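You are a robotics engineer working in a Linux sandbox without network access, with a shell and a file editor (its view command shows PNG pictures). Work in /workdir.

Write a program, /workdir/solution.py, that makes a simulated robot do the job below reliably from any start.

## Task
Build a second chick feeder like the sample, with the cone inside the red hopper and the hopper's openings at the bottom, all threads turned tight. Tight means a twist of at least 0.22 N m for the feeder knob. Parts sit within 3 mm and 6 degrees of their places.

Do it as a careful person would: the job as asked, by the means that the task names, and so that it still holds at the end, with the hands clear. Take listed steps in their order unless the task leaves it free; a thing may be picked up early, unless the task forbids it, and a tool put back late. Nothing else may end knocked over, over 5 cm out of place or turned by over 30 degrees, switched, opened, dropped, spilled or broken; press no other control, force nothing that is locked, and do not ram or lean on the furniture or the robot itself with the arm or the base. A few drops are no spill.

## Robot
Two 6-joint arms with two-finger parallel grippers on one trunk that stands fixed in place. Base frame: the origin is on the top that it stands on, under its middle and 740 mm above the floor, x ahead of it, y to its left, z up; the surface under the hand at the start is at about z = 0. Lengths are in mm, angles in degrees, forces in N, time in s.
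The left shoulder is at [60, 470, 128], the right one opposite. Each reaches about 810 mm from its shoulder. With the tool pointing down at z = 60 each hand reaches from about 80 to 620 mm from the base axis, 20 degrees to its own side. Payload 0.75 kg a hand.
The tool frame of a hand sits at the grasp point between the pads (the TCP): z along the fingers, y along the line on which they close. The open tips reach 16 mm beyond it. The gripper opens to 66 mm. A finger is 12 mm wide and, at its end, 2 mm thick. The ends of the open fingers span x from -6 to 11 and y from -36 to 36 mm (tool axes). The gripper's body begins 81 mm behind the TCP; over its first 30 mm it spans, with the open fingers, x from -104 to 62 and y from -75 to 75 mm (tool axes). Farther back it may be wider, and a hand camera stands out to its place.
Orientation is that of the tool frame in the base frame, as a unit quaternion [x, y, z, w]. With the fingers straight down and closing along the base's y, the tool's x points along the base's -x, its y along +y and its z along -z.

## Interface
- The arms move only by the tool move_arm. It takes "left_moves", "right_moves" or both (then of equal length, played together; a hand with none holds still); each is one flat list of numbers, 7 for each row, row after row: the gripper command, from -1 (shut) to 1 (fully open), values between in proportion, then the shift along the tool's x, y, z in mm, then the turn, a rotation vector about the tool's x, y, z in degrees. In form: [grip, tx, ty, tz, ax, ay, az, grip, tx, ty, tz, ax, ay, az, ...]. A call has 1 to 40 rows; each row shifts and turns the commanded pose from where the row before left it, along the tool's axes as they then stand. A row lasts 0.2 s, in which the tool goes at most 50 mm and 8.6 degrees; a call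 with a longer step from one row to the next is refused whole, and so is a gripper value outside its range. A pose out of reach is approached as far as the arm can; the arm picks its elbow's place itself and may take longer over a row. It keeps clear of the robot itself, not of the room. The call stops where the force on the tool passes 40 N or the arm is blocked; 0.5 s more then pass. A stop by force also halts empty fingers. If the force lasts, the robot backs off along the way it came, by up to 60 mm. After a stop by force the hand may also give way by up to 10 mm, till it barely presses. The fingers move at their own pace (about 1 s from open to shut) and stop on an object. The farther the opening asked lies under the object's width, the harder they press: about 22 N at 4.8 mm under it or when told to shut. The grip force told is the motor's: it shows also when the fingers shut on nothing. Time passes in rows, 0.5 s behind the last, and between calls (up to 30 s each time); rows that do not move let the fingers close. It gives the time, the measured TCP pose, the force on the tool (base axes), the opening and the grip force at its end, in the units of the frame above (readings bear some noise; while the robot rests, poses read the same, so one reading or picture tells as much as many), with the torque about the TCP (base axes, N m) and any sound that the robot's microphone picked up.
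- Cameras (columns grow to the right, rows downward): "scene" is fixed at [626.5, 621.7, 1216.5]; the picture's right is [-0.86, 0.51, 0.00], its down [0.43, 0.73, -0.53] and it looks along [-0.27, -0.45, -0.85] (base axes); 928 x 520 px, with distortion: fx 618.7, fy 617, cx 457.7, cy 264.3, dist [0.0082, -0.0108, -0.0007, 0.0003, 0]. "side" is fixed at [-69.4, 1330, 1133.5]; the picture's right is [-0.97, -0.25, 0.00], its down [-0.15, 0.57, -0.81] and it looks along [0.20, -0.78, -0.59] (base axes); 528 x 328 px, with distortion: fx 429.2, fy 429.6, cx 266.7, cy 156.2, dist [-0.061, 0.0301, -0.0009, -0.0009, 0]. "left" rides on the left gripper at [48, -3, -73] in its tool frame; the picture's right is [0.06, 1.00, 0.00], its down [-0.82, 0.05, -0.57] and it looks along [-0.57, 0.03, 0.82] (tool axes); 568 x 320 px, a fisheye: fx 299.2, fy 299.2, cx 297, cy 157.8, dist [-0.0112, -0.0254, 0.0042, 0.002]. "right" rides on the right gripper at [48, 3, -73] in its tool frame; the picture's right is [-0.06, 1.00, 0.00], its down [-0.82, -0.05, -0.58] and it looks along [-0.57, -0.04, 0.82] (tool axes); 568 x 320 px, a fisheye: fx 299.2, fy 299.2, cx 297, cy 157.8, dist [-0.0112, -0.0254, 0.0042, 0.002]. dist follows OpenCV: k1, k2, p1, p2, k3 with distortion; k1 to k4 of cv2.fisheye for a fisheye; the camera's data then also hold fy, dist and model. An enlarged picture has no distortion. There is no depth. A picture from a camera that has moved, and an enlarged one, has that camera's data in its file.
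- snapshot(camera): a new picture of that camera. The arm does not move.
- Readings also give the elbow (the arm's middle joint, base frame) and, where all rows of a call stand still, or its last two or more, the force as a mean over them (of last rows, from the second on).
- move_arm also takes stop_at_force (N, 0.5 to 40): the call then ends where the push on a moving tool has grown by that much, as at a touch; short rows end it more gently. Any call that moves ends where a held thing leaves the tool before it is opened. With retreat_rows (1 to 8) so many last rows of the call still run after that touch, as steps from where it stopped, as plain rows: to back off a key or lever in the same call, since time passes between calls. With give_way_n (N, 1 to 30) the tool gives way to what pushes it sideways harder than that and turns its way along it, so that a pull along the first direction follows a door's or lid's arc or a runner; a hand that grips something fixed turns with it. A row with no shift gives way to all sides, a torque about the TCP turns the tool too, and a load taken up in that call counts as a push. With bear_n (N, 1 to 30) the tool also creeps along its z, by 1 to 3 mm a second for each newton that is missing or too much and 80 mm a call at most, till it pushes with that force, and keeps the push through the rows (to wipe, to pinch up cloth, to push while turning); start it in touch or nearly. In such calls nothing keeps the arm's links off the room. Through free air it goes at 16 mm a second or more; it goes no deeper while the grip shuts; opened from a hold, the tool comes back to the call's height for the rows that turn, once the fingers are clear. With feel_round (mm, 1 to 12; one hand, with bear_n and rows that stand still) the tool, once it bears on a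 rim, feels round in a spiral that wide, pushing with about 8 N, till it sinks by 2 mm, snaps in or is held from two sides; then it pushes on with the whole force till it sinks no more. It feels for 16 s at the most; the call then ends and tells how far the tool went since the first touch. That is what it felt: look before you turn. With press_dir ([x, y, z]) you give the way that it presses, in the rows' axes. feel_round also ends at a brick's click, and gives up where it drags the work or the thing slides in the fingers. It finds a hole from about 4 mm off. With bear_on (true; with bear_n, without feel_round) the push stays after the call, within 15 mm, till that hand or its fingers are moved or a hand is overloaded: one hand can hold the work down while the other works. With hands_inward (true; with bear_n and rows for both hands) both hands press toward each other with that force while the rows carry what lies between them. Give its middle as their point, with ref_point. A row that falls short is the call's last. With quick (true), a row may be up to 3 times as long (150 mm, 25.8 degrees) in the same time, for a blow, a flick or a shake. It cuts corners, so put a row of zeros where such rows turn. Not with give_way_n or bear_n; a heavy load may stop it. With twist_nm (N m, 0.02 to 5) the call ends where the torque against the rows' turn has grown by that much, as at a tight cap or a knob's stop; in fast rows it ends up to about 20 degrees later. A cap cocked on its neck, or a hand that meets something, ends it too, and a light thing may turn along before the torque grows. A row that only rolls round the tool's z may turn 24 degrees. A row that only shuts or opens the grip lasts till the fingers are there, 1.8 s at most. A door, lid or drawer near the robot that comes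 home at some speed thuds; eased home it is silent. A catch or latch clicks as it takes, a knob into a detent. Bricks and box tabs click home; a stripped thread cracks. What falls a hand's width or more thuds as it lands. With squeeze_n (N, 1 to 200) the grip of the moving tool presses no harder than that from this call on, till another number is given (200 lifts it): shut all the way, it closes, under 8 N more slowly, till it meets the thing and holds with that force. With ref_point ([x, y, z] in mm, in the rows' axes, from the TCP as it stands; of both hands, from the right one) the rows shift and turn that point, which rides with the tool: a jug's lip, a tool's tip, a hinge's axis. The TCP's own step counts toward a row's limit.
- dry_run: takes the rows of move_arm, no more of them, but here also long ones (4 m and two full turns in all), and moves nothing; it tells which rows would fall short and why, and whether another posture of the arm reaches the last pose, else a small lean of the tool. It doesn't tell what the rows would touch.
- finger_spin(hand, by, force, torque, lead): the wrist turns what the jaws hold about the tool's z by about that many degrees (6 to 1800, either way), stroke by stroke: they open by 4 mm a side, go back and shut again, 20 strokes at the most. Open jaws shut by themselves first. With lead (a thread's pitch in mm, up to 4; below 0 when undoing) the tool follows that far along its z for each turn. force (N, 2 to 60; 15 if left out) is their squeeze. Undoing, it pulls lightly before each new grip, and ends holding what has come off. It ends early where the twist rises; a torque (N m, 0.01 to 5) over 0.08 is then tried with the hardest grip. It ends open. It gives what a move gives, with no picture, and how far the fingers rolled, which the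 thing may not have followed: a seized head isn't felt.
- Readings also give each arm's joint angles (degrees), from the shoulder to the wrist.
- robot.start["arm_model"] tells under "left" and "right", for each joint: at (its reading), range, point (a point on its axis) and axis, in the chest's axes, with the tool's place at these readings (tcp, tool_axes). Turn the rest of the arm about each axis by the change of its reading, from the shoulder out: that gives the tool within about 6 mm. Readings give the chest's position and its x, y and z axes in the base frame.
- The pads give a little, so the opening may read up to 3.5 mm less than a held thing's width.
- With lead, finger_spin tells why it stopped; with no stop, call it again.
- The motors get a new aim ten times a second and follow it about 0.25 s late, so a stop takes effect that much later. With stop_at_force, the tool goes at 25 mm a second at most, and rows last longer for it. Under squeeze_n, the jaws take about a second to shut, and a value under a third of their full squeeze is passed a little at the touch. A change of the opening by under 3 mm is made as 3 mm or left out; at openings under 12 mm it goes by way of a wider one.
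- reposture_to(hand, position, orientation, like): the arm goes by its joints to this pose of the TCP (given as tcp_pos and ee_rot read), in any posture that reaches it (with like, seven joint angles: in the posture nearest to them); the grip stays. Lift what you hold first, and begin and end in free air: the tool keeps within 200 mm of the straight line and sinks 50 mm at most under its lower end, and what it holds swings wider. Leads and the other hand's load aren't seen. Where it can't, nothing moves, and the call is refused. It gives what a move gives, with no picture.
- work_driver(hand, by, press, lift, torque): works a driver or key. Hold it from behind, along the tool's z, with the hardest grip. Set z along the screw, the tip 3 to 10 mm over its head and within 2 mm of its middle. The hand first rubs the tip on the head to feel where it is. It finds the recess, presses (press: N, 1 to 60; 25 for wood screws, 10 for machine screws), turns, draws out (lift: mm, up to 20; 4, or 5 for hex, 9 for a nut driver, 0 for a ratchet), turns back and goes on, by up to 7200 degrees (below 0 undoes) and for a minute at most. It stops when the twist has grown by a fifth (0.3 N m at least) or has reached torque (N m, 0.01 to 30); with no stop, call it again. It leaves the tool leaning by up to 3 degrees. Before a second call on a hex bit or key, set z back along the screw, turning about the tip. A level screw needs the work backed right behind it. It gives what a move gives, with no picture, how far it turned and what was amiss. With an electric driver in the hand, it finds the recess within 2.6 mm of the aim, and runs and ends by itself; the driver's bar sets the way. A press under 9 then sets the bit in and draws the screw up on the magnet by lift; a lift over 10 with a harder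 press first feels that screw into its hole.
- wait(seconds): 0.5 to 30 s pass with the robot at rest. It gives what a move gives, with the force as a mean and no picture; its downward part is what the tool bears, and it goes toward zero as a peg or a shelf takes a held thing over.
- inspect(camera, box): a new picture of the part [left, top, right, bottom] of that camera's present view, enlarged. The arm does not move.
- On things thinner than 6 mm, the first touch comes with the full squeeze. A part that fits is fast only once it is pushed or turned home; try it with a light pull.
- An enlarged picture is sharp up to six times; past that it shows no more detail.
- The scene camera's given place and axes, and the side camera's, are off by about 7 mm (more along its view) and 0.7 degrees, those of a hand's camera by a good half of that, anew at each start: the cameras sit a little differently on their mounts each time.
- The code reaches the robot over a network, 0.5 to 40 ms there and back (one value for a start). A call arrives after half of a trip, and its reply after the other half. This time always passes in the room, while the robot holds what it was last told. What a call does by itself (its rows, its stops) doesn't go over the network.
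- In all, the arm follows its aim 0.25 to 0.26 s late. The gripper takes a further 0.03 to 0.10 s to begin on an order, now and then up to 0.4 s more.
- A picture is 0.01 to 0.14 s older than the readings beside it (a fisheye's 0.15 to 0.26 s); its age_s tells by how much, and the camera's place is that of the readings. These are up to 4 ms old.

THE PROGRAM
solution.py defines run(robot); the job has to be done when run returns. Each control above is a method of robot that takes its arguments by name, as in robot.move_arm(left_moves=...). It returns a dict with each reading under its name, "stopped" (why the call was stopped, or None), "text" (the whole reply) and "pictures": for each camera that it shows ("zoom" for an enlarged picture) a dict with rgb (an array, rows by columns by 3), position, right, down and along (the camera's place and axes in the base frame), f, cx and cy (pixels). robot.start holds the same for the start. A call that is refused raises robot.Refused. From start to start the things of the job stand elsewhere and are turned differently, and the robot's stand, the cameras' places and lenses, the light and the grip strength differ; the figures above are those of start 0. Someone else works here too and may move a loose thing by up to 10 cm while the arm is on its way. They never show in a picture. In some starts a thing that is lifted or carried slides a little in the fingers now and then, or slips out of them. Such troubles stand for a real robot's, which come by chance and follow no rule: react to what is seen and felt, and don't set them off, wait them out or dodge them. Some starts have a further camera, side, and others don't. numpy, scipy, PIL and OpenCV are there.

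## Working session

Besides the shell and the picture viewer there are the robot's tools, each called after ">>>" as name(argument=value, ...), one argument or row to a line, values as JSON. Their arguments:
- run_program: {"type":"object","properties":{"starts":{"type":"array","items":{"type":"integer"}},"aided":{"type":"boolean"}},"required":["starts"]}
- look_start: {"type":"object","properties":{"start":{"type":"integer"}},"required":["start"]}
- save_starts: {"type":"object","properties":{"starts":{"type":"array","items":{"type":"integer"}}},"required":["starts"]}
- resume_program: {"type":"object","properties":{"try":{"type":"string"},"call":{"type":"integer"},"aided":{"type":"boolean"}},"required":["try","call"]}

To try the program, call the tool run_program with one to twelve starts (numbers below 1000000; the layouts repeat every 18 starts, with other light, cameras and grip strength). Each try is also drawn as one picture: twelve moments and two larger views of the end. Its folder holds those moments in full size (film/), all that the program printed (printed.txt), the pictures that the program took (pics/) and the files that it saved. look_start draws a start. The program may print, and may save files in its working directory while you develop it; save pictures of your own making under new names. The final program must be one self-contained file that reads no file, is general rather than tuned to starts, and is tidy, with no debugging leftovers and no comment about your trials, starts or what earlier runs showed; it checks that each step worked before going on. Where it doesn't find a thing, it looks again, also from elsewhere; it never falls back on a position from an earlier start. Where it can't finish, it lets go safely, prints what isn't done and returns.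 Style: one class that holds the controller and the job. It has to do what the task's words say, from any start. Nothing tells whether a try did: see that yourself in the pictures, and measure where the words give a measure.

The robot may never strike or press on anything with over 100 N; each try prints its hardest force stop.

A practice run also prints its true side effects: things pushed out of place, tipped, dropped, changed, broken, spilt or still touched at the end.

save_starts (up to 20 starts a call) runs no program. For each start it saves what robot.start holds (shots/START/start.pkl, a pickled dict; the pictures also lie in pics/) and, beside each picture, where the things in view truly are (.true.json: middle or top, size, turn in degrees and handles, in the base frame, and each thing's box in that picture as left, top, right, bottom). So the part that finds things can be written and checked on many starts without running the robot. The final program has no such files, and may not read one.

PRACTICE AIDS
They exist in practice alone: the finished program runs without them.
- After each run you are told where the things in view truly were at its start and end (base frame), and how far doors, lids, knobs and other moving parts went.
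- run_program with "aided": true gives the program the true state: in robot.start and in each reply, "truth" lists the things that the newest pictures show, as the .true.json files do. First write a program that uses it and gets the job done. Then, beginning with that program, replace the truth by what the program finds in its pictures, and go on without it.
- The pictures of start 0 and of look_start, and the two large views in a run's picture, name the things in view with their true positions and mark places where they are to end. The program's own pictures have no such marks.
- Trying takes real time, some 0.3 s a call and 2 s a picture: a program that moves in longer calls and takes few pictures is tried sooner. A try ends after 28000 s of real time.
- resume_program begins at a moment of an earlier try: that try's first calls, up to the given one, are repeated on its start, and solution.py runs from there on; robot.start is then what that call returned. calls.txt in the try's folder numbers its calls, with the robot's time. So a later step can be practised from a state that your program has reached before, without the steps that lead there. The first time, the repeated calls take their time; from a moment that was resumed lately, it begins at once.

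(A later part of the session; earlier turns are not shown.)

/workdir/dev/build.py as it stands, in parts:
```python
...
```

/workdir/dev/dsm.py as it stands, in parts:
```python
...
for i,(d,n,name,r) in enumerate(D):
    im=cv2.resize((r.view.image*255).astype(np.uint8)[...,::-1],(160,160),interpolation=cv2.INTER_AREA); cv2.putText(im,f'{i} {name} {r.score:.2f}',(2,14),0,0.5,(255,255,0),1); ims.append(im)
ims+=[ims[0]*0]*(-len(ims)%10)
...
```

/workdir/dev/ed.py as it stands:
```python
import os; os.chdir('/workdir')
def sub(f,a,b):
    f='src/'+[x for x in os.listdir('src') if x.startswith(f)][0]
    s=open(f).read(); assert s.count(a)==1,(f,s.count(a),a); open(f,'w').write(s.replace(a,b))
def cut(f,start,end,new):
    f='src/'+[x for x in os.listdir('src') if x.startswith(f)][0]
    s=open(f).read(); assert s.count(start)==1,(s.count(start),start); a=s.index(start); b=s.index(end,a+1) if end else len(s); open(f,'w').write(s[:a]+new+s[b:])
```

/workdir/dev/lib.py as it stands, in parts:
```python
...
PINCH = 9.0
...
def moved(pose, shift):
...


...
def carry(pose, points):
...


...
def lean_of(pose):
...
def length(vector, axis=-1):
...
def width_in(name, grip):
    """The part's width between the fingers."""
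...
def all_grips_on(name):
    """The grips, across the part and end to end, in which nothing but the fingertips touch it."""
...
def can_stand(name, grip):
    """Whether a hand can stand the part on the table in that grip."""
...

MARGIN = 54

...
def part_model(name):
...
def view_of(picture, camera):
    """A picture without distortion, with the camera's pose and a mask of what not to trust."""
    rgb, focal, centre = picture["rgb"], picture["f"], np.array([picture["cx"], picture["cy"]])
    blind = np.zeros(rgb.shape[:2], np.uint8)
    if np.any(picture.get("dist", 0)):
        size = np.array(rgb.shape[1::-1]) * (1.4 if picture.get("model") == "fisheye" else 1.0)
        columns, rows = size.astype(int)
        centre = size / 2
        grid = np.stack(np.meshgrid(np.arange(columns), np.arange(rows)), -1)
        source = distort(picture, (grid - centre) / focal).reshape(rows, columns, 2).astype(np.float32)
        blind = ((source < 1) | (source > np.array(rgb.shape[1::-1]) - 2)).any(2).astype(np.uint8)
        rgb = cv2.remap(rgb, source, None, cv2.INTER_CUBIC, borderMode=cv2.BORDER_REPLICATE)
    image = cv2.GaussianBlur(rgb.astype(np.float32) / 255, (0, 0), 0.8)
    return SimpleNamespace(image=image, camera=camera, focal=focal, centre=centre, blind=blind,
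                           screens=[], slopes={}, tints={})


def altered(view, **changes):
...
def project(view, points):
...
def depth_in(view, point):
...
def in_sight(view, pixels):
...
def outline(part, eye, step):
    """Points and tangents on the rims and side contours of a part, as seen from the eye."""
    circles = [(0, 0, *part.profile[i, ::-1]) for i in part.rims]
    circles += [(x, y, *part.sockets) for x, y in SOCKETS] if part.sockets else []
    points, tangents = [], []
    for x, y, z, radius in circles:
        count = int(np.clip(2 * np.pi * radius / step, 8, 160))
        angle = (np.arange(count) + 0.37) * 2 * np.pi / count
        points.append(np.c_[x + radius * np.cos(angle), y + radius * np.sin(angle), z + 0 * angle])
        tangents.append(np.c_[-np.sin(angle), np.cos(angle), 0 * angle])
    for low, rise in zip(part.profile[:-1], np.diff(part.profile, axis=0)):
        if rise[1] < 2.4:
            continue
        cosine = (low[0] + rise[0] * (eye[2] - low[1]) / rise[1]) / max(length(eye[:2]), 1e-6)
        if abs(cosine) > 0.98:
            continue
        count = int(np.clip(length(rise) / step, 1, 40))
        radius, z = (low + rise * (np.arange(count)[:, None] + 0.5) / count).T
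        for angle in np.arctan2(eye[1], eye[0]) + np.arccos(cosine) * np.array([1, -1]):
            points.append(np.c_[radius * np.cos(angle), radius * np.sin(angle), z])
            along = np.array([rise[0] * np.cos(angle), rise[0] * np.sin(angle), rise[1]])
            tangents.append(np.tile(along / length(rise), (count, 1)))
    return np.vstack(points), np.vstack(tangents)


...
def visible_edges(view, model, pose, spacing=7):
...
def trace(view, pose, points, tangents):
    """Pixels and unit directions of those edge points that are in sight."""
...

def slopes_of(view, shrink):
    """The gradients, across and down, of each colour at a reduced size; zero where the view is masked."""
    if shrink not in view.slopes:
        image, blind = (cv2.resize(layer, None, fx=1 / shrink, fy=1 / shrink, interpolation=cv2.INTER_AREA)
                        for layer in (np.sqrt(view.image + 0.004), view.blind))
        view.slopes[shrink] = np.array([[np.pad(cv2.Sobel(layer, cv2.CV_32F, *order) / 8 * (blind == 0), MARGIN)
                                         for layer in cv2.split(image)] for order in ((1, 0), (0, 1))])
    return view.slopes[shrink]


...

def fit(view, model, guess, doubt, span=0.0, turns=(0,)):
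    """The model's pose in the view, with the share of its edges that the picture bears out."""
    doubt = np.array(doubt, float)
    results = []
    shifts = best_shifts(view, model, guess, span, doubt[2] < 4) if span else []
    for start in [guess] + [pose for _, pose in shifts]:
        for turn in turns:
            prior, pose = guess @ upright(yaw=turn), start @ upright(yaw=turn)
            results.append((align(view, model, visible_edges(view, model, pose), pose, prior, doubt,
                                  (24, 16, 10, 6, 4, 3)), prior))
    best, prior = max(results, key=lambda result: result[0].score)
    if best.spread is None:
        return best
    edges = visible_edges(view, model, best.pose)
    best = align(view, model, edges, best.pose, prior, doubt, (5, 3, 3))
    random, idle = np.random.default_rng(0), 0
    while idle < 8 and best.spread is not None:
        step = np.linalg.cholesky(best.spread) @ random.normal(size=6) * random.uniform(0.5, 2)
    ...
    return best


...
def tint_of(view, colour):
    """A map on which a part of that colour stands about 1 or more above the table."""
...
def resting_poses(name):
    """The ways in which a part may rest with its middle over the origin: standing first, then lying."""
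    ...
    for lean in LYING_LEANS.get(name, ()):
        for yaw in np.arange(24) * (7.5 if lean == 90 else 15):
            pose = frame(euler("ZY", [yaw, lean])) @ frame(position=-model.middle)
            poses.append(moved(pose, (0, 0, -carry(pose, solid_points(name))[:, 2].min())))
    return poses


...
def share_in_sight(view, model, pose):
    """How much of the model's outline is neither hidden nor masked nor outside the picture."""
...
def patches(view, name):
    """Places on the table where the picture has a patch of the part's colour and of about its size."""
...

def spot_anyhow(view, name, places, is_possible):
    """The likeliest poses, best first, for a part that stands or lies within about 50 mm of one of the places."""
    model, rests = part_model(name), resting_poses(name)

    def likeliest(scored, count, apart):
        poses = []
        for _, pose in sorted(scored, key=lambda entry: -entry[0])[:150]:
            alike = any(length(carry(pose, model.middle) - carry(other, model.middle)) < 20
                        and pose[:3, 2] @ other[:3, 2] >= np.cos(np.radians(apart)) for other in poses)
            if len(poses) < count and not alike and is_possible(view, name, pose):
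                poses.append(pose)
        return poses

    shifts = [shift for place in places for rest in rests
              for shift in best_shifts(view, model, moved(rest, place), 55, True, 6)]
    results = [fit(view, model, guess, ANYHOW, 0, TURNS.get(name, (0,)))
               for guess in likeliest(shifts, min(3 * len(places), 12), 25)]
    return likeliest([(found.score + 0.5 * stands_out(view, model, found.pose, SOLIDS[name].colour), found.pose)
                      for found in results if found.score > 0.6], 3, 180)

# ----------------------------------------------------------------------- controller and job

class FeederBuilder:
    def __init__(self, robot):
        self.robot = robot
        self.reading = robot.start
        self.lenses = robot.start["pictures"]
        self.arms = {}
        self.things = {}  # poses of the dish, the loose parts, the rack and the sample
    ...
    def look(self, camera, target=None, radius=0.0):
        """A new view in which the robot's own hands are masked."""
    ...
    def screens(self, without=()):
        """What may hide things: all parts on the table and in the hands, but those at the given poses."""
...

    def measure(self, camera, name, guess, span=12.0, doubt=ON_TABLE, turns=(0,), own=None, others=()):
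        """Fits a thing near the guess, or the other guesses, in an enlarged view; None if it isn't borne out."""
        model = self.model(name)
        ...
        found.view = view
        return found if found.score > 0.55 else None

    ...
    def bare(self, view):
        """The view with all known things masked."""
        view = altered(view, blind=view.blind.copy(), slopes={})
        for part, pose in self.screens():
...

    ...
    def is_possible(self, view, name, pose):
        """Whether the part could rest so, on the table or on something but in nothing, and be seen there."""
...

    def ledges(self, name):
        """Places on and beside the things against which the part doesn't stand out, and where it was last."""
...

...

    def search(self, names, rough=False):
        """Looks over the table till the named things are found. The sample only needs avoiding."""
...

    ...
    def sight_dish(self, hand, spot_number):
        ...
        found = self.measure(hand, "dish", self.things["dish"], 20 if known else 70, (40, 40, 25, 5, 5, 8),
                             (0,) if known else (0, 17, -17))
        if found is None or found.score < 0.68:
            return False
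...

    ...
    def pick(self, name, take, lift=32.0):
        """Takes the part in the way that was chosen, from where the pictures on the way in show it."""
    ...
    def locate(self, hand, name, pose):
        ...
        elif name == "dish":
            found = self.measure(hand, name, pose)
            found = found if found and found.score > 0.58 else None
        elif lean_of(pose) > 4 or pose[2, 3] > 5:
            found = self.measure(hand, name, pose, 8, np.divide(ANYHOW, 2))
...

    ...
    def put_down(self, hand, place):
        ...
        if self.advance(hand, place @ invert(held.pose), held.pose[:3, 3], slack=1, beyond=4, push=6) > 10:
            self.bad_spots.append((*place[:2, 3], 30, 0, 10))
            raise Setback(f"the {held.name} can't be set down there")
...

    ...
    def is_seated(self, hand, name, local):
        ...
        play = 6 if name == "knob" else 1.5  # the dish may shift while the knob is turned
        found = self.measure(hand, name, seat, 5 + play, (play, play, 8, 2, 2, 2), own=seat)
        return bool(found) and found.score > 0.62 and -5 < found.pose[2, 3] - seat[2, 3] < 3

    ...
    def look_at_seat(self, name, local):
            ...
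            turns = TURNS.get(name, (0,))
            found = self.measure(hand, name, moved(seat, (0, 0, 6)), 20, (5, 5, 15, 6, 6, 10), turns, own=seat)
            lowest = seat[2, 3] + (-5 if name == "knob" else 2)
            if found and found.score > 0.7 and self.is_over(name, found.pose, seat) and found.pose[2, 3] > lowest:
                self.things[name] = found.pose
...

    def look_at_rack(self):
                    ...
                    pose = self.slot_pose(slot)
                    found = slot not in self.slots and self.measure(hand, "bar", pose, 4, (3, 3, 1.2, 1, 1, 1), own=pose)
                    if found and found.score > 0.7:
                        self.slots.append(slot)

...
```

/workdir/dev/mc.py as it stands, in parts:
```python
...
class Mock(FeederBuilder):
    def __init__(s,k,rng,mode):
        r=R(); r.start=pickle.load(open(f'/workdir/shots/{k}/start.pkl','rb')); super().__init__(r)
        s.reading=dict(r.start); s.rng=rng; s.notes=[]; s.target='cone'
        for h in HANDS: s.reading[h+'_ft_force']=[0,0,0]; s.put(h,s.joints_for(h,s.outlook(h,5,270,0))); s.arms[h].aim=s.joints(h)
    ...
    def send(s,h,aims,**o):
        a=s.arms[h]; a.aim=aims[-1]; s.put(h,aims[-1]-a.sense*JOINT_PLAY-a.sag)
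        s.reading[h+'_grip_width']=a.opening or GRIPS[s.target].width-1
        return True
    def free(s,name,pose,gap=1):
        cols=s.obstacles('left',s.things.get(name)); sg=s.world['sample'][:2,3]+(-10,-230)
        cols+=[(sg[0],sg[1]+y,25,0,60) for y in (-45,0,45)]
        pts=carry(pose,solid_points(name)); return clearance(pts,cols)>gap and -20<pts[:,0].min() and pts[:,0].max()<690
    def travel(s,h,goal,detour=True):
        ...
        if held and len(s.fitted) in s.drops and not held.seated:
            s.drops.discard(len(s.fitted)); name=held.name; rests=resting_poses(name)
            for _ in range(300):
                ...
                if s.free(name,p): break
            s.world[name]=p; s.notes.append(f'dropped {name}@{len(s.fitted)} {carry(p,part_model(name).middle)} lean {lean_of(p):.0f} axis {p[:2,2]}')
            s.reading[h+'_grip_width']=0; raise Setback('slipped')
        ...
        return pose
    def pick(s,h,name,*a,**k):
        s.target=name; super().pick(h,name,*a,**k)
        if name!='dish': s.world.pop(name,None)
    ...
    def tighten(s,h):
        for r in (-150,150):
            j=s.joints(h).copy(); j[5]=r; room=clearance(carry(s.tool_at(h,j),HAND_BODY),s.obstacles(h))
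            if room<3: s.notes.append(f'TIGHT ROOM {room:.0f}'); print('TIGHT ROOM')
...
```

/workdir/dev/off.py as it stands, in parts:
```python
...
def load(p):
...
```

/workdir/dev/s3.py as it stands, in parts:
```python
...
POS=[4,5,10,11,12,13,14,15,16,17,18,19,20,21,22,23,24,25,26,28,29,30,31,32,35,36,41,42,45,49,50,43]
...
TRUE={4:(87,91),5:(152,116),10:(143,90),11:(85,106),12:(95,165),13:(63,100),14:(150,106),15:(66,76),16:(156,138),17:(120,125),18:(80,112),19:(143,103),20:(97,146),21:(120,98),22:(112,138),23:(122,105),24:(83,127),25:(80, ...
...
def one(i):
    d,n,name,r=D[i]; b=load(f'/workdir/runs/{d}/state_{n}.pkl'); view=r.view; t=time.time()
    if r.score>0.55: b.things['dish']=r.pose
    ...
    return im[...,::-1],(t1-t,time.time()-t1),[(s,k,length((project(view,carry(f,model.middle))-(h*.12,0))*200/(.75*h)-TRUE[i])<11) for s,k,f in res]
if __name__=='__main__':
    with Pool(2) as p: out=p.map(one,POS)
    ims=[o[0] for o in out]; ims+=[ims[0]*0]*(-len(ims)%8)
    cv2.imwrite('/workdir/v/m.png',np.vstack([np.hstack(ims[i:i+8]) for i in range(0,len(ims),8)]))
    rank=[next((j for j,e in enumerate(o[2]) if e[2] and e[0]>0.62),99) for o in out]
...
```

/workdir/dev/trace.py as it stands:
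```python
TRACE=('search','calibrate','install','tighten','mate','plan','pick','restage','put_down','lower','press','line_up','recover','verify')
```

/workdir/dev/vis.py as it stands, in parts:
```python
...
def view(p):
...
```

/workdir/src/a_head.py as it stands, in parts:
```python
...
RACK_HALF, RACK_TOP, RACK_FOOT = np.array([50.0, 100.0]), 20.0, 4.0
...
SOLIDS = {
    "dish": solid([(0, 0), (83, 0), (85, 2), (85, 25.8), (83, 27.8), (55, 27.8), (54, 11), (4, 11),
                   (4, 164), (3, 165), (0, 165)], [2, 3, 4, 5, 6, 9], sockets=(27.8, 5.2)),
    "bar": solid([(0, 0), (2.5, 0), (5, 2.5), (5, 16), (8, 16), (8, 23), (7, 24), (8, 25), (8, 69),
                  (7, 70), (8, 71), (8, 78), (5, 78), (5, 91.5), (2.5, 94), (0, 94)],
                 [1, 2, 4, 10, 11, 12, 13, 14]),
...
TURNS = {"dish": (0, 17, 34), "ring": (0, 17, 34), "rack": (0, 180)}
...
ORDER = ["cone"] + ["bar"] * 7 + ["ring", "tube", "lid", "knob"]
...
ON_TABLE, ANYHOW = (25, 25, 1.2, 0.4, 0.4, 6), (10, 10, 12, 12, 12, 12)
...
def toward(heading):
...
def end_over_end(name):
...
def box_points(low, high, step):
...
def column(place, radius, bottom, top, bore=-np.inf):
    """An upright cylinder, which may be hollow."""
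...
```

```bash
cd /workdir/dev && python3 - <<'E'
from lib import *
for n in ('bar','cone','tube','lid','knob'):
    print(n,' '.join(f"{int(round(180-lean_of(g))*np.sign(g[0,2]+1e-9))}@{int(round(carry(g,(0,0,PINCH))[2]))}w{int(width_in(n,g))}{'S'*int(can_stand(n,g))}" for g in all_grips_on(n)))
E
sed -i "s/s.obstacles('left',s.things.get(name))/s.obstacles(s.things.get(name))/; s/s.obstacles(h))/s.obstacles())/; s/a.opening or GRIPS\[s.target\].width-1/a.opening or s.target-1/; s/s.target='cone'/s.target=18/" mc.py && python3 - <<'E'
s=open('/workdir/dev/mc.py').read()
s=s.replace('''    def pick(s,h,name,*a,**k):
        s.target=name; super().pick(h,name,*a,**k)''','''    def pick(s,name,take,*a,**k):
        s.target=width_in(name,take.grip); super().pick(name,take,*a,**k)''')
s=s.replace('''            s.world[name]=p; s.notes.append(f'dropped''','''            if 'a' in s.mode:
                goal=s.things[s.rng.choice(['dish','dish','dish','rack'])][:3,3]*(1,1,0)
                for _ in range(600):
                    way=(goal-carry(p,part_model(name).middle))*(1,1,0); q=moved(p,way/length(way))
                    if not s.free(name,q,0.3): break
                    p=q
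            s.world[name]=p; s.notes.append(f'dropped''').replace("s.rng=rng;","s.rng=rng; s.mode=mode;").replace("rests=resting_poses(name)","rests=[r for r in resting_poses(name) if round(lean_of(r)) in (0,90,108,125)]; rests+=rests[:1]*(len(rests)//4)*(name!='bar')")
open('/workdir/dev/mc.py','w').write(s)
E
(timeout 500 python3 mc.py 0 14 da > m1.txt & timeout 500 python3 mc.py 100 14 m > m2.txt; wait); cut -c1-420 m1.txt m2.txt
```

```text
bar 0@64w16S 15@64w16S 30@64w16S 45@64w16S -45@64w16S 35@64w16S -35@64w16S 55@63w16S -55@63w16S 62@63w16S -62@63w16S 90@62w16 -90@62w16 70@63w16S -70@63w16 110@61w16 -110@61w16 135@60w16 -135@60w16 0@34w16S 15@34w16S 30@34w16S 45@34w16S -45@34w16S 35@34w16S -35@34w16S 55@33w16S -55@33w16S 62@33w16S -62@33w16 90@32w16 -90@32w16 70@33w16 -70@33w16 110@31w16 -110@31w16 135@30w16 -135@30w16
cone 0@40w18S 15@40w18S 30@40w18S 45@40w18S -45@40w18S 35@40w18S -35@40w18S 55@40w18S -55@40w18S 62@40w18S -62@40w18 90@40w18 -90@40w18 70@40w18S -70@40w18 110@40w18 -110@40w18 0@3w46 15@3w46 30@3w46 45@3w46 -45@3w46 35@3w46 -35@3w46 55@3w46 -55@3w46 62@3w46 -62@3w46 90@3w46 -90@3w46 70@3w46 -70@3w46 110@3w46 -110@3w46 135@3w46 -135@3w46 90@24w48 90@24w48
tube 0@108w56S 15@108w56S 30@108w56S 45@108w56S -45@108w56S 35@108w56S -35@108w56S 55@108w56S -55@108w56S 62@108w56S -62@108w56S 90@108w56S -90@108w56 70@108w56S -70@108w56S 110@108w56 -110@108w56 -135@108w56 0@62w56S 15@62w56S 30@62w56S 45@62w56S -45@62w56S 35@62w56S -35@62w56S 55@62w56S -55@62w56S 62@62w56S -62@62w56S 90@62w56 -90@62w56 70@62w56S -70@62w56 110@62w56 -110@62w56 135@62w56 -135@62w56 45@17w56S 55@17w56S 62@17w56 -62@17w56 90@17w56 -90@17w56 70@17w56 -70@17w56 110@17w56 -110@17w56 135@17w56 -135@17w56
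lid 0@13w58S 15@13w58S 30@13w58S 45@13w58S -45@13w58S 35@13w58S -35@13w58S 55@13w58 -55@13w58 62@13w58 -62@13w58 90@13w58 -90@13w58 70@13w58 -70@13w58 110@13w58 -110@13w58 135@13w58 -135@13w58 90@12w23 90@12w23
knob 0@15w34S 15@15w34S 30@15w34S 45@15w34S -45@15w34S 35@15w34S -35@15w34S 55@15w34 -55@15w34 62@15w34 -62@15w34 90@15w34 -90@15w34 70@15w34 -70@15w34 110@15w34 -110@15w34 135@15w34 -135@15w34 90@14w29 90@14w29
0 FAIL 4s ['in clearance', '    x, y, radius, bottom, top, bore = np.array(columns).T', '                                      ~~~~~~~~^^^^^^^^^', 'ValueError: setting an array element with a sequence. The requested array has an inhomogeneous shape after 1 dimensions. The detected shape was (51,) + inhomogeneous part.'] ['put dish [304.2  44.5]'] dish [304.2  44.5]
1 FAIL 12s ['in clearance', '    x, y, radius, bottom, top, bore = np.array(columns).T', '                                      ~~~~~~~~^^^^^^^^^', 'ValueError: setting an array element with a sequence. The requested array has an inhomogeneous shape after 1 dimensions. The detected shape was (52,) + inhomogeneous part.'] [] dish [248.4 116.3]
2 FAIL 6s ['in clearance', '    x, y, radius, bottom, top, bore = np.array(columns).T', '                                      ~~~~~~~~^^^^^^^^^', 'ValueError: setting an array element with a sequence. The requested array has an inhomogeneous shape after 1 dimensions. The detected shape was (51,) + inhomogeneous part.'] [] dish [315.8  32.9]
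3 FAIL 3s ['in clearance', '    x, y, radius, bottom, top, bore = np.array(columns).T', '                                      ~~~~~~~~^^^^^^^^^', 'ValueError: setting an array element with a sequence. The requested array has an inhomogeneous shape after 1 dimensions. The detected shape was (49,) + inhomogeneous part.'] ['put dish [187.9 -24.7]'] dish [187.9 -24.7]
4 FAIL 11s ['in clearance', '    x, y, radius, bottom, top, bore = np.array(columns).T', '                                      ~~~~~~~~^^^^^^^^^', 'ValueError: setting an array element with a sequence. The requested array has an inhomogeneous shape after 1 dimensions. The detected shape was (51,) + inhomogeneous part.'] [] dish [210.4 -11.7]
5 FAIL 7s ['in clearance', '    x, y, radius, bottom, top, bore = np.array(columns).T', '                                      ~~~~~~~~^^^^^^^^^', 'ValueError: setting an array element with a sequence. The requested array has an inhomogeneous shape after 1 dimensions. The detected shape was (51,) + inhomogeneous part.'] [] dish [293.8  41.7]
6 FAIL 2s ['in clearance', '    x, y, radius, bottom, top, bore = np.array(columns).T', '                                      ~~~~~~~~^^^^^^^^^', 'ValueError: setting an array element with a sequence. The requested array has an inhomogeneous shape after 1 dimensions. The detected shape was (49,) + inhomogeneous part.'] [] dish [231.2  55.1]
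7 FAIL 3s ['in clearance', '    x, y, radius, bottom, top, bore = np.array(columns).T', '                                      ~~~~~~~~^^^^^^^^^', 'ValueError: setting an array element with a sequence. The requested array has an inhomogeneous shape after 1 dimensions. The detected shape was (49,) + inhomogeneous part.'] ['put dish [323.6  54.4]'] dish [323.6  54.4]
8 FAIL 1s ['in clearance', '    x, y, radius, bottom, top, bore = np.array(columns).T', '                                      ~~~~~~~~^^^^^^^^^', 'ValueError: setting an array element with a sequence. The requested array has an inhomogeneous shape after 1 dimensions. The detected shape was (49,) + inhomogeneous part.'] [] dish [237.  -52.3]
9 FAIL 3s ['in clearance', '    x, y, radius, bottom, top, bore = np.array(columns).T', '                                      ~~~~~~~~^^^^^^^^^', 'ValueError: setting an array element with a sequence. The requested array has an inhomogeneous shape after 1 dimensions. The detected shape was (49,) + inhomogeneous part.'] ['put dish [343.   64.3]'] dish [343.   64.3]
10 FAIL 4s ['in clearance', '    x, y, radius, bottom, top, bore = np.array(columns).T', '                                      ~~~~~~~~^^^^^^^^^', 'ValueError: setting an array element with a sequence. The requested array has an inhomogeneous shape after 1 dimensions. The detected shape was (51,) + inhomogeneous part.'] ['put dish [187.9 -24.7]'] dish [187.9 -24.7]
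11 FAIL 8s ['in clearance', '    x, y, radius, bottom, top, bore = np.array(columns).T', '                                      ~~~~~~~~^^^^^^^^^', 'ValueError: setting an array element with a sequence. The requested array has an inhomogeneous shape after 1 dimensions. The detected shape was (51,) + inhomogeneous part.'] [] dish [276.1  40.4]
12 FAIL 3s ['in clearance', '    x, y, radius, bottom, top, bore = np.array(columns).T', '                                      ~~~~~~~~^^^^^^^^^', 'ValueError: setting an array element with a sequence. The requested array has an inhomogeneous shape after 1 dimensions. The detected shape was (49,) + inhomogeneous part.'] ['put dish [275.2  24.7]'] dish [275.2  24.7]
13 FAIL 8s ['in clearance', '    x, y, radius, bottom, top, bore = np.array(columns).T', '                                      ~~~~~~~~^^^^^^^^^', 'ValueError: setting an array element with a sequence. The requested array has an inhomogeneous shape after 1 dimensions. The detected shape was (51,) + inhomogeneous part.'] ['put dish [ 139.4 -123.7]'] dish [ 139.4 -123.7]
100 FAIL 16s ['in clearance', '    x, y, radius, bottom, top, bore = np.array(columns).T', '                                      ~~~~~~~~^^^^^^^^^', 'ValueError: setting an array element with a sequence. The requested array has an inhomogeneous shape after 1 dimensions. The detected shape was (52,) + inhomogeneous part.'] ['put dish [197.6 -14.8]'] dish [197.6 -14.8]
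101 FAIL 14s ['in clearance', '    x, y, radius, bottom, top, bore = np.array(columns).T', '                                      ~~~~~~~~^^^^^^^^^', 'ValueError: setting an array element with a sequence. The requested array has an inhomogeneous shape after 1 dimensions. The detected shape was (30,) + inhomogeneous part.'] [] dish [272.8  26.9]
102 FAIL 0s ['in clearance', '    x, y, radius, bottom, top, bore = np.array(columns).T', '                                      ~~~~~~~~^^^^^^^^^', 'ValueError: setting an array element with a sequence. The requested array has an inhomogeneous shape after 1 dimensions. The detected shape was (49,) + inhomogeneous part.'] [] dish [326.5  21.7]
103 FAIL 14s ['in clearance', '    x, y, radius, bottom, top, bore = np.array(columns).T', '                                      ~~~~~~~~^^^^^^^^^', 'ValueError: setting an array element with a sequence. The requested array has an inhomogeneous shape after 1 dimensions. The detected shape was (52,) + inhomogeneous part.'] ['put dish [ 139.4 -113.8]'] dish [ 139.4 -113.8]
104 FAIL 15s ['in clearance', '    x, y, radius, bottom, top, bore = np.array(columns).T', '                                      ~~~~~~~~^^^^^^^^^', 'ValueError: setting an array element with a sequence. The requested array has an inhomogeneous shape after 1 dimensions. The detected shape was (52,) + inhomogeneous part.'] [] dish [219.2  10.2]
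105 FAIL 11s ['in clearance', '    x, y, radius, bottom, top, bore = np.array(columns).T', '                                      ~~~~~~~~^^^^^^^^^', 'ValueError: setting an array element with a sequence. The requested array has an inhomogeneous shape after 1 dimensions. The detected shape was (52,) + inhomogeneous part.'] [] dish [344.7  84. ]
106 FAIL 12s ['in clearance', '    x, y, radius, bottom, top, bore = np.array(columns).T', '                                      ~~~~~~~~^^^^^^^^^', 'ValueError: setting an array element with a sequence. The requested array has an inhomogeneous shape after 1 dimensions. The detected shape was (52,) + inhomogeneous part.'] [] dish [172.5  -2.7]
107 FAIL 12s ['in clearance', '    x, y, radius, bottom, top, bore = np.array(columns).T', '                                      ~~~~~~~~^^^^^^^^^', 'ValueError: setting an array element with a sequence. The requested array has an inhomogeneous shape after 1 dimensions. The detected shape was (52,) + inhomogeneous part.'] ['put dish [275.2  24.7]'] dish [275.2  24.7]
108 FAIL 13s ['in clearance', '    x, y, radius, bottom, top, bore = np.array(columns).T', '                                      ~~~~~~~~^^^^^^^^^', 'ValueError: setting an array element with a sequence. The requested array has an inhomogeneous shape after 1 dimensions. The detected shape was (52,) + inhomogeneous part.'] ['put dish [313.9  44.5]'] dish [313.9  44.5]
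109 FAIL 13s ['in clearance', '    x, y, radius, bottom, top, bore = np.array(columns).T', '                                      ~~~~~~~~^^^^^^^^^', 'ValueError: setting an array element with a sequence. The requested array has an inhomogeneous shape after 1 dimensions. The detected shape was (52,) + inhomogeneous part.'] [] dish [250.3 117.5]
110 FAIL 6s ['in clearance', '    x, y, radius, bottom, top, bore = np.array(columns).T', '                                      ~~~~~~~~^^^^^^^^^', 'ValueError: setting an array element with a sequence. The requested array has an inhomogeneous shape after 1 dimensions. The detected shape was (40,) + inhomogeneous part.'] [] dish [316.   35.5]
111 FAIL 11s ['in clearance', '    x, y, radius, bottom, top, bore = np.array(columns).T', '                                      ~~~~~~~~^^^^^^^^^', 'ValueError: setting an array element with a sequence. The requested array has an inhomogeneous shape after 1 dimensions. The detected shape was (52,) + inhomogeneous part.'] ['put dish [187.9 -24.7]'] dish [187.9 -24.7]
112 FAIL 11s ['in clearance', '    x, y, radius, bottom, top, bore = np.array(columns).T', '                                      ~~~~~~~~^^^^^^^^^', 'ValueError: setting an array element with a sequence. The requested array has an inhomogeneous shape after 1 dimensions. The detected shape was (52,) + inhomogeneous part.'] [] dish [207.7  -7.2]
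113 FAIL 12s ['in clearance', '    x, y, radius, bottom, top, bore = np.array(columns).T', '                                      ~~~~~~~~^^^^^^^^^', 'ValueError: setting an array element with a sequence. The requested array has an inhomogeneous shape after 1 dimensions. The detected shape was (52,) + inhomogeneous part.'] [] dish [303.4  49.1]
```

```bash
cd /workdir/dev && cat > e18.py <<'E'
from ed import *
sub('e_','self.bad_spots.append((*place[:2, 3], 30, 0, 10))','self.bad_spots.append(column(place[:2, 3], 30, 0, 10))')
# ---------------- detection
sub('b_','screens=[], slopes={}, tints={})','screens=[], explained=[], slopes={}, tints={})')
cut('b_','def slopes_of(','def fit(','''def cells_of(pixels, ways, shrink):
    """(column, row, direction) of edge points in the edge maps."""
    directions = np.round(np.arctan2(ways[:, 1], ways[:, 0]) * DIRECTIONS / np.pi) % DIRECTIONS
    return np.c_[np.round((pixels + 0.5) / shrink - 0.5) + MARGIN, directions].astype(int).tolist()


def edge_maps(view, shrink):
    """How clearly an edge runs in each direction, at a reduced size; zero where it is masked or explained."""
    if shrink not in view.maps:
        image, blind = (cv2.resize(layer, None, fx=1 / shrink, fy=1 / shrink, interpolation=cv2.INTER_AREA)
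                        for layer in (np.sqrt(view.image + 0.004), view.blind))
        across, down = (cv2.Sobel(image, cv2.CV_32F, *order) / 8 * (blind == 0)[..., None] for order in ((1, 0), (0, 1)))
        ways = [toward(angle)[:2].tolist() for angle in np.arange(DIRECTIONS) * 180 / DIRECTIONS]
        maps = np.array([np.pad(np.clip(length(down * c - across * s) - length(across * c + down * s), -0.02, 0.04), MARGIN)
                         for c, s in ways])
        for model, pose in view.explained:
            edges = visible_edges(altered(view, screens=[]), model, pose, 1.5 * shrink)
            for x, y, direction in cells_of(*trace(view, pose, *edges)[1:], shrink):
                maps[np.arange(direction - 2, direction + 3) % DIRECTIONS, y - 1:y + 2, x - 1:x + 2] = 0
        view.maps[shrink] = maps
    return view.maps[shrink]


def best_shifts(view, model, pose, span, level, spacing=10):
    """(votes, pose) for the two shifts, by up to span across the view or along the table, that match best."""
    middle = carry(pose, model.middle)
    depth = depth_in(view, middle)
    edges = visible_edges(view, model, pose, spacing)
    _, pixels, ways = trace(view, pose, *edges)
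    shrink = max(1, int(span * view.focal / depth / 25))
    cells = int(span * view.focal / depth / shrink) + 1
    maps, votes = edge_maps(view, shrink), np.zeros((2 * cells + 1,) * 2, np.float32)
    for x, y, direction in cells_of(pixels, ways, shrink):
        votes += maps[direction, y - cells:y + cells + 1, x - cells:x + cells + 1]
    peaks = np.argwhere(votes == cv2.dilate(votes, np.ones((5, 5))))
    shifts = []
    for y, x in peaks[np.argsort(-votes[tuple(peaks.T)])[:2]]:
        place = middle + view.camera[:3, :2] @ (x - cells, y - cells) * shrink * depth / view.focal
        ray = place - view.camera[:3, 3]
        if level and ray[2] < -0.25 * length(ray):
            place = place + ray * (middle[2] - place[2]) / ray[2]
        shifts.append((votes[y, x] / np.sqrt(len(edges[0]) + len(pixels) + 1), moved(pose, place - middle)))
    return shifts


''')
sub('b_','MARGIN = 54','DIRECTIONS, MARGIN = 16, 54  # the number of edge maps, and the cells that are added round each')
sub('b_','explained=[], slopes={}','explained=[], maps={}')
sub('d_','blind=view.blind.copy(), slopes={})','blind=view.blind.copy(), maps={})')
sub('b_','''        for yaw in np.arange(24) * (7.5 if lean == 90 else 15):
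''','''        count = int((48 if name in ("bar", "ring", "tube") else 18) * np.sin(np.radians(lean))) + 1
        for yaw in np.arange(count) * 360 / count:
''')
cut('b_','def spot_anyhow(',None,'''def spot_anyhow(view, name, places, is_possible):
    """The likeliest poses, best first, for a part that stands or lies within about 35 mm of one of the places."""
    model, rests, unscreened = part_model(name), resting_poses(name), altered(view, screens=[])

    def likeliest(scored, count, shift, turn):
        poses = []
        for _, pose in sorted(scored, key=lambda entry: -entry[0])[:400]:
            alike = any(length(carry(pose, model.middle) - carry(other, model.middle)) < shift
                        and pose[:3, 2] @ other[:3, 2] >= np.cos(np.radians(turn)) for other in poses)
            if len(poses) < count and not alike and is_possible(view, name, pose):
                poses.append(pose)
        return poses

    step = max(2.5, SOLIDS[name].radius / 12)
    shifts = [shift for place in places for rest in rests for shift in
              best_shifts(unscreened, model, moved(rest, place), 35, True, step * view.focal / depth_in(view, place))]
    results = [fit(view, model, guess, ANYHOW, 0, TURNS.get(name, (0,)))
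               for guess in likeliest(shifts, min(6 * len(places), 30), 8, 25)]
    return likeliest([(trust_in(view, name, found), found.pose) for found in results
                      if trust_in(view, name, found) > 0.62], 3, 20, 180)


def trust_in(view, name, found):
    """The score of a fit, less for a part that is largely hidden."""
    return found.score - 0.25 * (1 - share_in_sight(view, part_model(name), found.pose))


''')
cut('d_','    def ledges(','    def search(','''    def hiding_places(self, name):
        """For each thing against which a part doesn't stand out: the thing, and places on and beside it."""
        circles = {"dish": [(30, 11), (60, 24), (115, 0)], "ring": [(0, 0), (57, 12), (110, 0)], "sample": [(57, 102), (115, 0)]}
        if len(self.fitted) >= ORDER.index("ring"):
            circles["dish"] = [(57, 102), (115, 0)] + [(0, 102), (60, 24)] * (name == "ring")
        places = {thing: [radius * toward(angle) + (0, 0, z) for radius, z in circles[thing]
                          for angle in np.linspace(0, 360, radius // 9 + 1, endpoint=False)] for thing in circles}
        places["rack"] = [(x, y, RACK_TOP * (abs(x) < 50 and abs(y) < 100))
                          for x in range(-75, 76, 50) for y in range(-125, 126, 50)]
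        return [(thing, carry(self.things[thing], places[thing])) for thing in ("dish", "rack", "ring", "sample")
                if thing in self.things]

    def examine(self, hand, name, guess):
        """Fits a fallen part in an enlarged view; None if it isn't there."""
        middle = part_model(name).middle
        others = [guess @ end_over_end(name)] * (name == "cone")
        if name in ("lid", "knob"):
            others = [moved(rest, carry(guess, middle) - carry(rest, middle)) for rest in resting_poses(name)]
        found = self.measure(hand, name, guess, 6, ANYHOW, TURNS.get(name, (0,)), others=others)
        if found and trust_in(found.view, name, found) > 0.69 and self.is_possible(found.view, name, found.pose):
            return found
        return None

    def comb(self, hand, view, name, places):
        """Spots a part that stands or lies near one of the places, and confirms it; or None."""
        view.screens = self.screens()
        places = places[in_sight(view, project(view, places)) & (np.abs(places[:, :2] - (330, 0)) < (390, 700)).all(1)]
        results = [self.examine(hand, name, guess) for guess in spot_anyhow(view, name, places, self.is_possible)]
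        return max(filter(None, results), key=lambda found: found.score, default=None)

    def find_fallen(self, hand, view, name):
        """Looks for a part on the bare table, then on and beside each thing in view; or None."""
        places = patches(self.bare(view), name)
        if name in self.last_places:
            places = np.vstack([places, self.last_places[name] * (1, 1, 0) + box_points((-50, -50, 0), (50, 50, 0), 60)[::2]])
        found = self.comb(hand, view, name, places)
        for thing, places in self.hiding_places(name):
            if not found and in_sight(view, project(view, places)).mean() > 0.4:
                close = self.look(hand, places.mean(0) + (0, 0, 20), 150)
                close.explained = [(self.model(thing), self.things[thing])]
                found = self.comb(hand, close, name, places)
        return found

''')
# ---------------- thresholds
sub('d_','''own=None, others=()):
        """Fits a thing near the guess, or the other guesses, in an enlarged view; None if it isn't borne out."""''','''own=None, others=(), least=0.55):
        """Fits a thing near the guess, or the other guesses, in an enlarged view; None if it isn't borne out."""''')
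sub('d_','return found if found.score > 0.55 else None','return found if found.score > least else None')
sub('d_','''                             (0,) if known else (0, 17, -17))
        if found is None or found.score < 0.68:''','''                             (0,) if known else (0, 17, -17), least=0.68)
        if found is None:''')
sub('e_','''            found = self.measure(hand, name, pose)
            found = found if found and found.score > 0.58 else None
''','''            found = self.measure(hand, name, pose, least=0.58 if len(self.fitted) <= ORDER.index("ring") else 0.5)
''')
sub('z_','''(play, play, 8, 2, 2, 2), own=seat)
        return bool(found) and found.score > 0.62 and -5''','''(play, play, 8, 2, 2, 2), own=seat, least=0.62)
        return bool(found) and -5''')
sub('z_','turns, own=seat)','turns, own=seat, least=0.7)')
sub('z_','if found and found.score > 0.7 and self.is_over','if found and self.is_over')
sub('z_','''                    found = slot not in self.slots and self.measure(hand, "bar", pose, 4, (3, 3, 1.2, 1, 1, 1), own=pose)
                    if found and found.score > 0.7:
''','''                    if slot not in self.slots and self.measure(hand, "bar", pose, 4, (3, 3, 1.2, 1, 1, 1), own=pose, least=0.7):
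''')
E
python3 e18.py; sed -i 's/cols+=\[(sg\[0\],sg\[1\]+y,25,0,60)/cols+=[column((sg[0],sg[1]+y),25,0,60)/' mc.py; python3 build.py final; (timeout 500 python3 mc.py 0 12 da > m1.txt & timeout 500 python3 mc.py 100 14 m > m2.txt; wait); grep -v " ok " m1.txt m2.txt | cut -c1-420 | head -12;  grep -h " ok " m1.txt m2.txt | tr '\n' ' '
```

```text
0 ok 19s 1 ok 23s 2 ok 18s 3 ok 23s 4 ok 18s 5 ok 16s 6 ok 23s 7 ok 24s 8 ok 21s 9 ok 22s 10 ok 17s 11 ok 21s 100 ok 18s 101 ok 14s 102 ok 17s 103 ok 14s 104 ok 15s 105 ok 15s 106 ok 14s 107 ok 17s 108 ok 17s 109 ok 16s 110 ok 14s 111 ok 16s 112 ok 15s 113 ok 16s 
```

```bash
cd /workdir/dev && cat > s4.py <<'E'
from off import *
import time, lib
from multiprocessing import Pool
src=open('s3.py').read()
D=pickle.load(open('ds1.pkl','rb'))
for l in src.split('\n'):
    if l.startswith(('POS=','TRUE=')): exec(l)
if len(sys.argv)>1: SOLIDS['lid'].rims=[0,1,3,4,6]; SOLIDS['cone'].rims=[0,1,4,5,6]
def one(i):
    d,n,name,r=D[i]; b=load(f'/workdir/runs/{d}/state_{n}.pkl'); b.bad_spots=[]; view=r.view; t=time.time()
    if r.score>0.55: b.things['dish']=r.pose
    view.maps={}; view.explained=[(b.model('dish'),b.things['dish'])]; view.screens=b.screens()
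    places=dict(b.hiding_places(name))['dish']; places=places[in_sight(view,project(view,places))]; model=part_model(name)
    res=[fit(view,model,p,ANYHOW) for p in spot_anyhow(view,name,places,b.is_possible)]
    im=(view.image*255).astype(np.uint8); h=im.shape[0]
    for f in res[:1]:
        for p in trace(view,f.pose,*visible_edges(view,model,f.pose,4))[1]: cv2.circle(im,(int(p[0]),int(p[1])),1,(0,255,0),-1)
    im=cv2.resize(im[:int(h*.75),int(h*.12):int(h*.87)],(200,200),interpolation=cv2.INTER_AREA)
    R=[(round(trust_in(view,name,f),2),i in TRUE and length((project(view,carry(f.pose,model.middle))-(h*.12,0))*200/(.75*h)-TRUE[i])<11) for f in res]
    cv2.putText(im,f'{i} {name} '+' '.join(f'{s:.2f}' for s,k in R[:2]),(2,14),0,0.5,(0,255,255),1)
    return im[...,::-1],time.time()-t,R,name
if __name__=='__main__':
    with Pool(2) as p: out=p.map(one,range(len(D)))
    ims=[o[0] for i,o in enumerate(out) if (i in TRUE and not (o[2] and o[2][0][1] and o[2][0][0]>0.69)) or (i not in TRUE and o[2] and o[2][0][0]>0.66)]; ims+=[ims[0]*0]*(-len(ims)%7)
    cv2.imwrite('/workdir/v/m.png',np.vstack([np.hstack(ims[i:i+7]) for i in range(0,len(ims),7)]))
    print('time',np.mean([o[1] for o in out]),max(o[1] for o in out))
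    print('true',sorted((float(max([s for s,k in out[i][2] if k]+[0])),out[i][3][0]) for i in POS))
    print('false',sorted((float(s),o[3][0],i) for i,o in enumerate(out) for s,k in o[2] if not k and s>0.64))
E
python3 s4.py 1 | tr -d "' "; python3 s4.py | tr -d "' "
```

```text
time4.260568899266866.050229072570801
true[(0.0,c),(0.0,c),(0.0,l),(0.0,l),(0.0,t),(0.5799999833106995,c),(0.7200000286102295,c),(0.7300000190734863,b),(0.7400000095367432,c),(0.75,b),(0.7599999904632568,c),(0.7699999809265137,c),(0.7799999713897705,b),(0.7799999713897705,b),(0.7799999713897705,c),(0.7799999713897705,l),(0.7799999713897705,l),(0.800000011920929,l),(0.8100000023841858,c),(0.8199999928474426,c),(0.8299999833106995,c),(0.8399999737739563,c),(0.8399999737739563,c),(0.8399999737739563,c),(0.8500000238418579,c),(0.8600000143051147,l),(0.8799999952316284,c),(0.8899999856948853,b),(0.8999999761581421,c),(0.9100000262260437,c),(0.9200000166893005,b),(0.9300000071525574,c)]
false[(0.6499999761581421,c,40),(0.6499999761581421,c,50),(0.6700000166893005,l,44),(0.6800000071525574,b,9),(0.6800000071525574,b,9),(0.6800000071525574,b,11),(0.6800000071525574,c,30),(0.6800000071525574,c,50),(0.6899999976158142,c,19),(0.6899999976158142,c,37),(0.6899999976158142,c,46),(0.699999988079071,l,27),(0.699999988079071,t,12),(0.7300000190734863,c,21),(0.7400000095367432,b,14),(0.7400000095367432,c,29),(0.7400000095367432,c,30),(0.75,t,12),(0.7599999904632568,b,9),(0.7799999713897705,c,22),(0.8100000023841858,c,39),(0.8299999833106995,c,40),(0.8399999737739563,c,38),(0.8799999952316284,l,3),(0.9200000166893005,l,27),(0.9399999976158142,l,48),(0.949999988079071,l,43)]
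time4.3558680356717586.431299209594727
true[(0.0,c),(0.0,c),(0.0,l),(0.0,l),(0.0,t),(0.6299999952316284,c),(0.6700000166893005,l),(0.699999988079071,c),(0.7300000190734863,b),(0.7400000095367432,c),(0.75,b),(0.7599999904632568,c),(0.7699999809265137,c),(0.7799999713897705,b),(0.7799999713897705,b),(0.8100000023841858,c),(0.8199999928474426,c),(0.8299999833106995,c),(0.8399999737739563,c),(0.8399999737739563,c),(0.8500000238418579,c),(0.8500000238418579,c),(0.8899999856948853,b),(0.8999999761581421,c),(0.9100000262260437,c),(0.9100000262260437,c),(0.9200000166893005,b),(0.9200000166893005,c),(0.9300000071525574,l),(0.9399999976158142,l),(0.9599999785423279,c),(1.0,l)]
false[(0.6800000071525574,b,9),(0.6800000071525574,b,9),(0.6800000071525574,b,11),(0.6800000071525574,c,25),(0.6800000071525574,c,30),(0.6800000071525574,l,27),(0.6899999976158142,c,37),(0.699999988079071,l,44),(0.699999988079071,t,12),(0.7400000095367432,b,14),(0.7400000095367432,c,29),(0.7400000095367432,c,30),(0.75,t,12),(0.7599999904632568,b,9),(0.7799999713897705,c,22),(0.8100000023841858,c,39),(0.8299999833106995,c,40),(0.8399999737739563,c,38),(0.8799999952316284,l,3),(0.949999988079071,l,43),(0.949999988079071,l,48),(0.9700000286102295,l,27)]
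```

View /workdir/v/m.png

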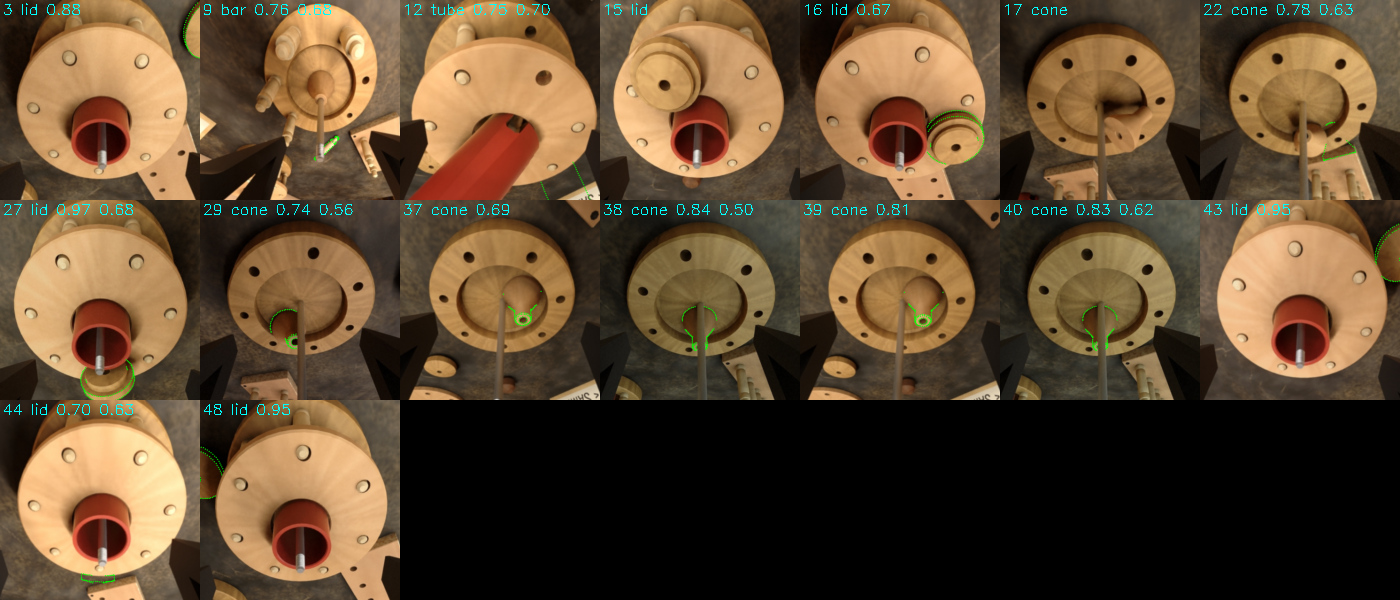

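```bash
cd /workdir/dev && cat > e19.py <<'E'
from ed import *
sub('b_','''    circles = [(0, 0, *part.profile[i, ::-1]) for i in part.rims]
''','''    rims = sorted({0, 1, *part.rims}) if eye[2] < 0 else part.rims
    circles = [(0, 0, z, radius) for radius, z in part.profile[rims] if radius]
''')
sub('b_','''def spot_anyhow(''','''def colour_at(view, name, pose):
    """How far the picture, where it would show the part, stands above the table in the part's colour or in redness."""
    model = part_model(name)
    pixels = project(view, carry(pose, 0.7 * visible_edges(view, model, pose)[0] + 0.3 * model.middle))
    x, y = pixels[in_sight(view, pixels)].astype(int).T
    tints = [tint_of(view, colour) for colour in {SOLIDS[name].colour, "red" if name == "tube" else "brown"}]
    return max(np.median(tint[y, x]) - np.percentile(tint[view.blind == 0][::20], 25) for tint in tints) if len(x) else 0


def spot_anyhow(''')
E
python3 e19.py; python3 build.py final; python3 - <<'E'
s=open('/workdir/dev/s4.py').read()
s=s.replace("R=[(round(trust_in(view,name,f),2),","C=[round(float(colour_at(view,name,f.pose)),1) for f in res]\n    R=[(round(float(trust_in(view,name,f)),2),").replace("time.time()-t,R,name","time.time()-t,R,name,C")
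s=s[:s.index("    print('true'")]+"""    G={3,27,29,37,38,39,40,43,48}
    print('true',sorted((c,s,o[3][0],i) for i,o in enumerate(out) for j,((s,k),c) in enumerate(zip(o[2],o[4])) if k or (i in G and j==0)))
    print('false',sorted((c,s,o[3][0],i) for i,o in enumerate(out) for j,((s,k),c) in enumerate(zip(o[2],o[4])) if not (k or (i in G and j==0)) and s>0.6))
"""
open('/workdir/dev/s4.py','w').write(s)
E
python3 s4.py | tr -d "' "
```

```text
time4.2976988717621456.451097011566162
true[(0.8,0.95,l,43),(1.0,0.58,c,22),(1.1,0.82,c,20),(1.1,0.84,c,26),(1.1,0.92,l,27),(1.1,0.95,l,48),(1.2,0.74,c,23),(1.3,0.83,c,24),(1.3,0.83,c,40),(1.3,0.84,c,38),(1.4,0.88,c,45),(1.4,0.93,c,49),(1.5,0.83,l,41),(1.5,0.84,c,36),(1.5,0.91,l,28),(1.6,0.72,c,25),(1.8,0.69,c,37),(1.8,0.77,c,35),(1.8,0.78,b,14),(1.9,0.81,c,39),(1.9,0.9,c,19),(2.0,0.76,c,30),(2.0,0.78,l,16),(2.0,0.85,l,42),(2.1,0.68,b,11),(2.1,0.71,b,5),(2.1,0.74,c,29),(2.1,0.81,c,21),(2.2,0.73,b,5),(2.2,0.78,c,32),(2.2,0.91,c,18),(2.3,0.75,b,10),(2.3,0.92,b,4),(2.4,0.84,c,50),(2.4,0.88,l,3),(2.4,0.89,b,13),(2.5,0.85,c,31),(2.6,0.78,b,11)]
false[(-0.2,0.75,t,12),(-0.0,0.7,t,12),(0.4,0.65,c,40),(0.5,0.62,c,40),(0.5,0.7,l,34),(0.6,0.74,c,30),(0.7,0.67,l,44),(0.7,0.68,b,9),(0.7,0.68,c,30),(0.8,0.62,b,14),(0.8,0.74,b,14),(0.9,0.62,c,36),(1.1,0.68,b,11),(1.1,0.78,c,22),(1.2,0.64,b,5),(1.2,0.65,c,50),(1.2,0.68,b,9),(1.3,0.69,c,19),(1.4,0.73,c,21),(1.8,0.61,c,49),(2.1,0.68,c,50),(2.1,0.76,b,9)]
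```

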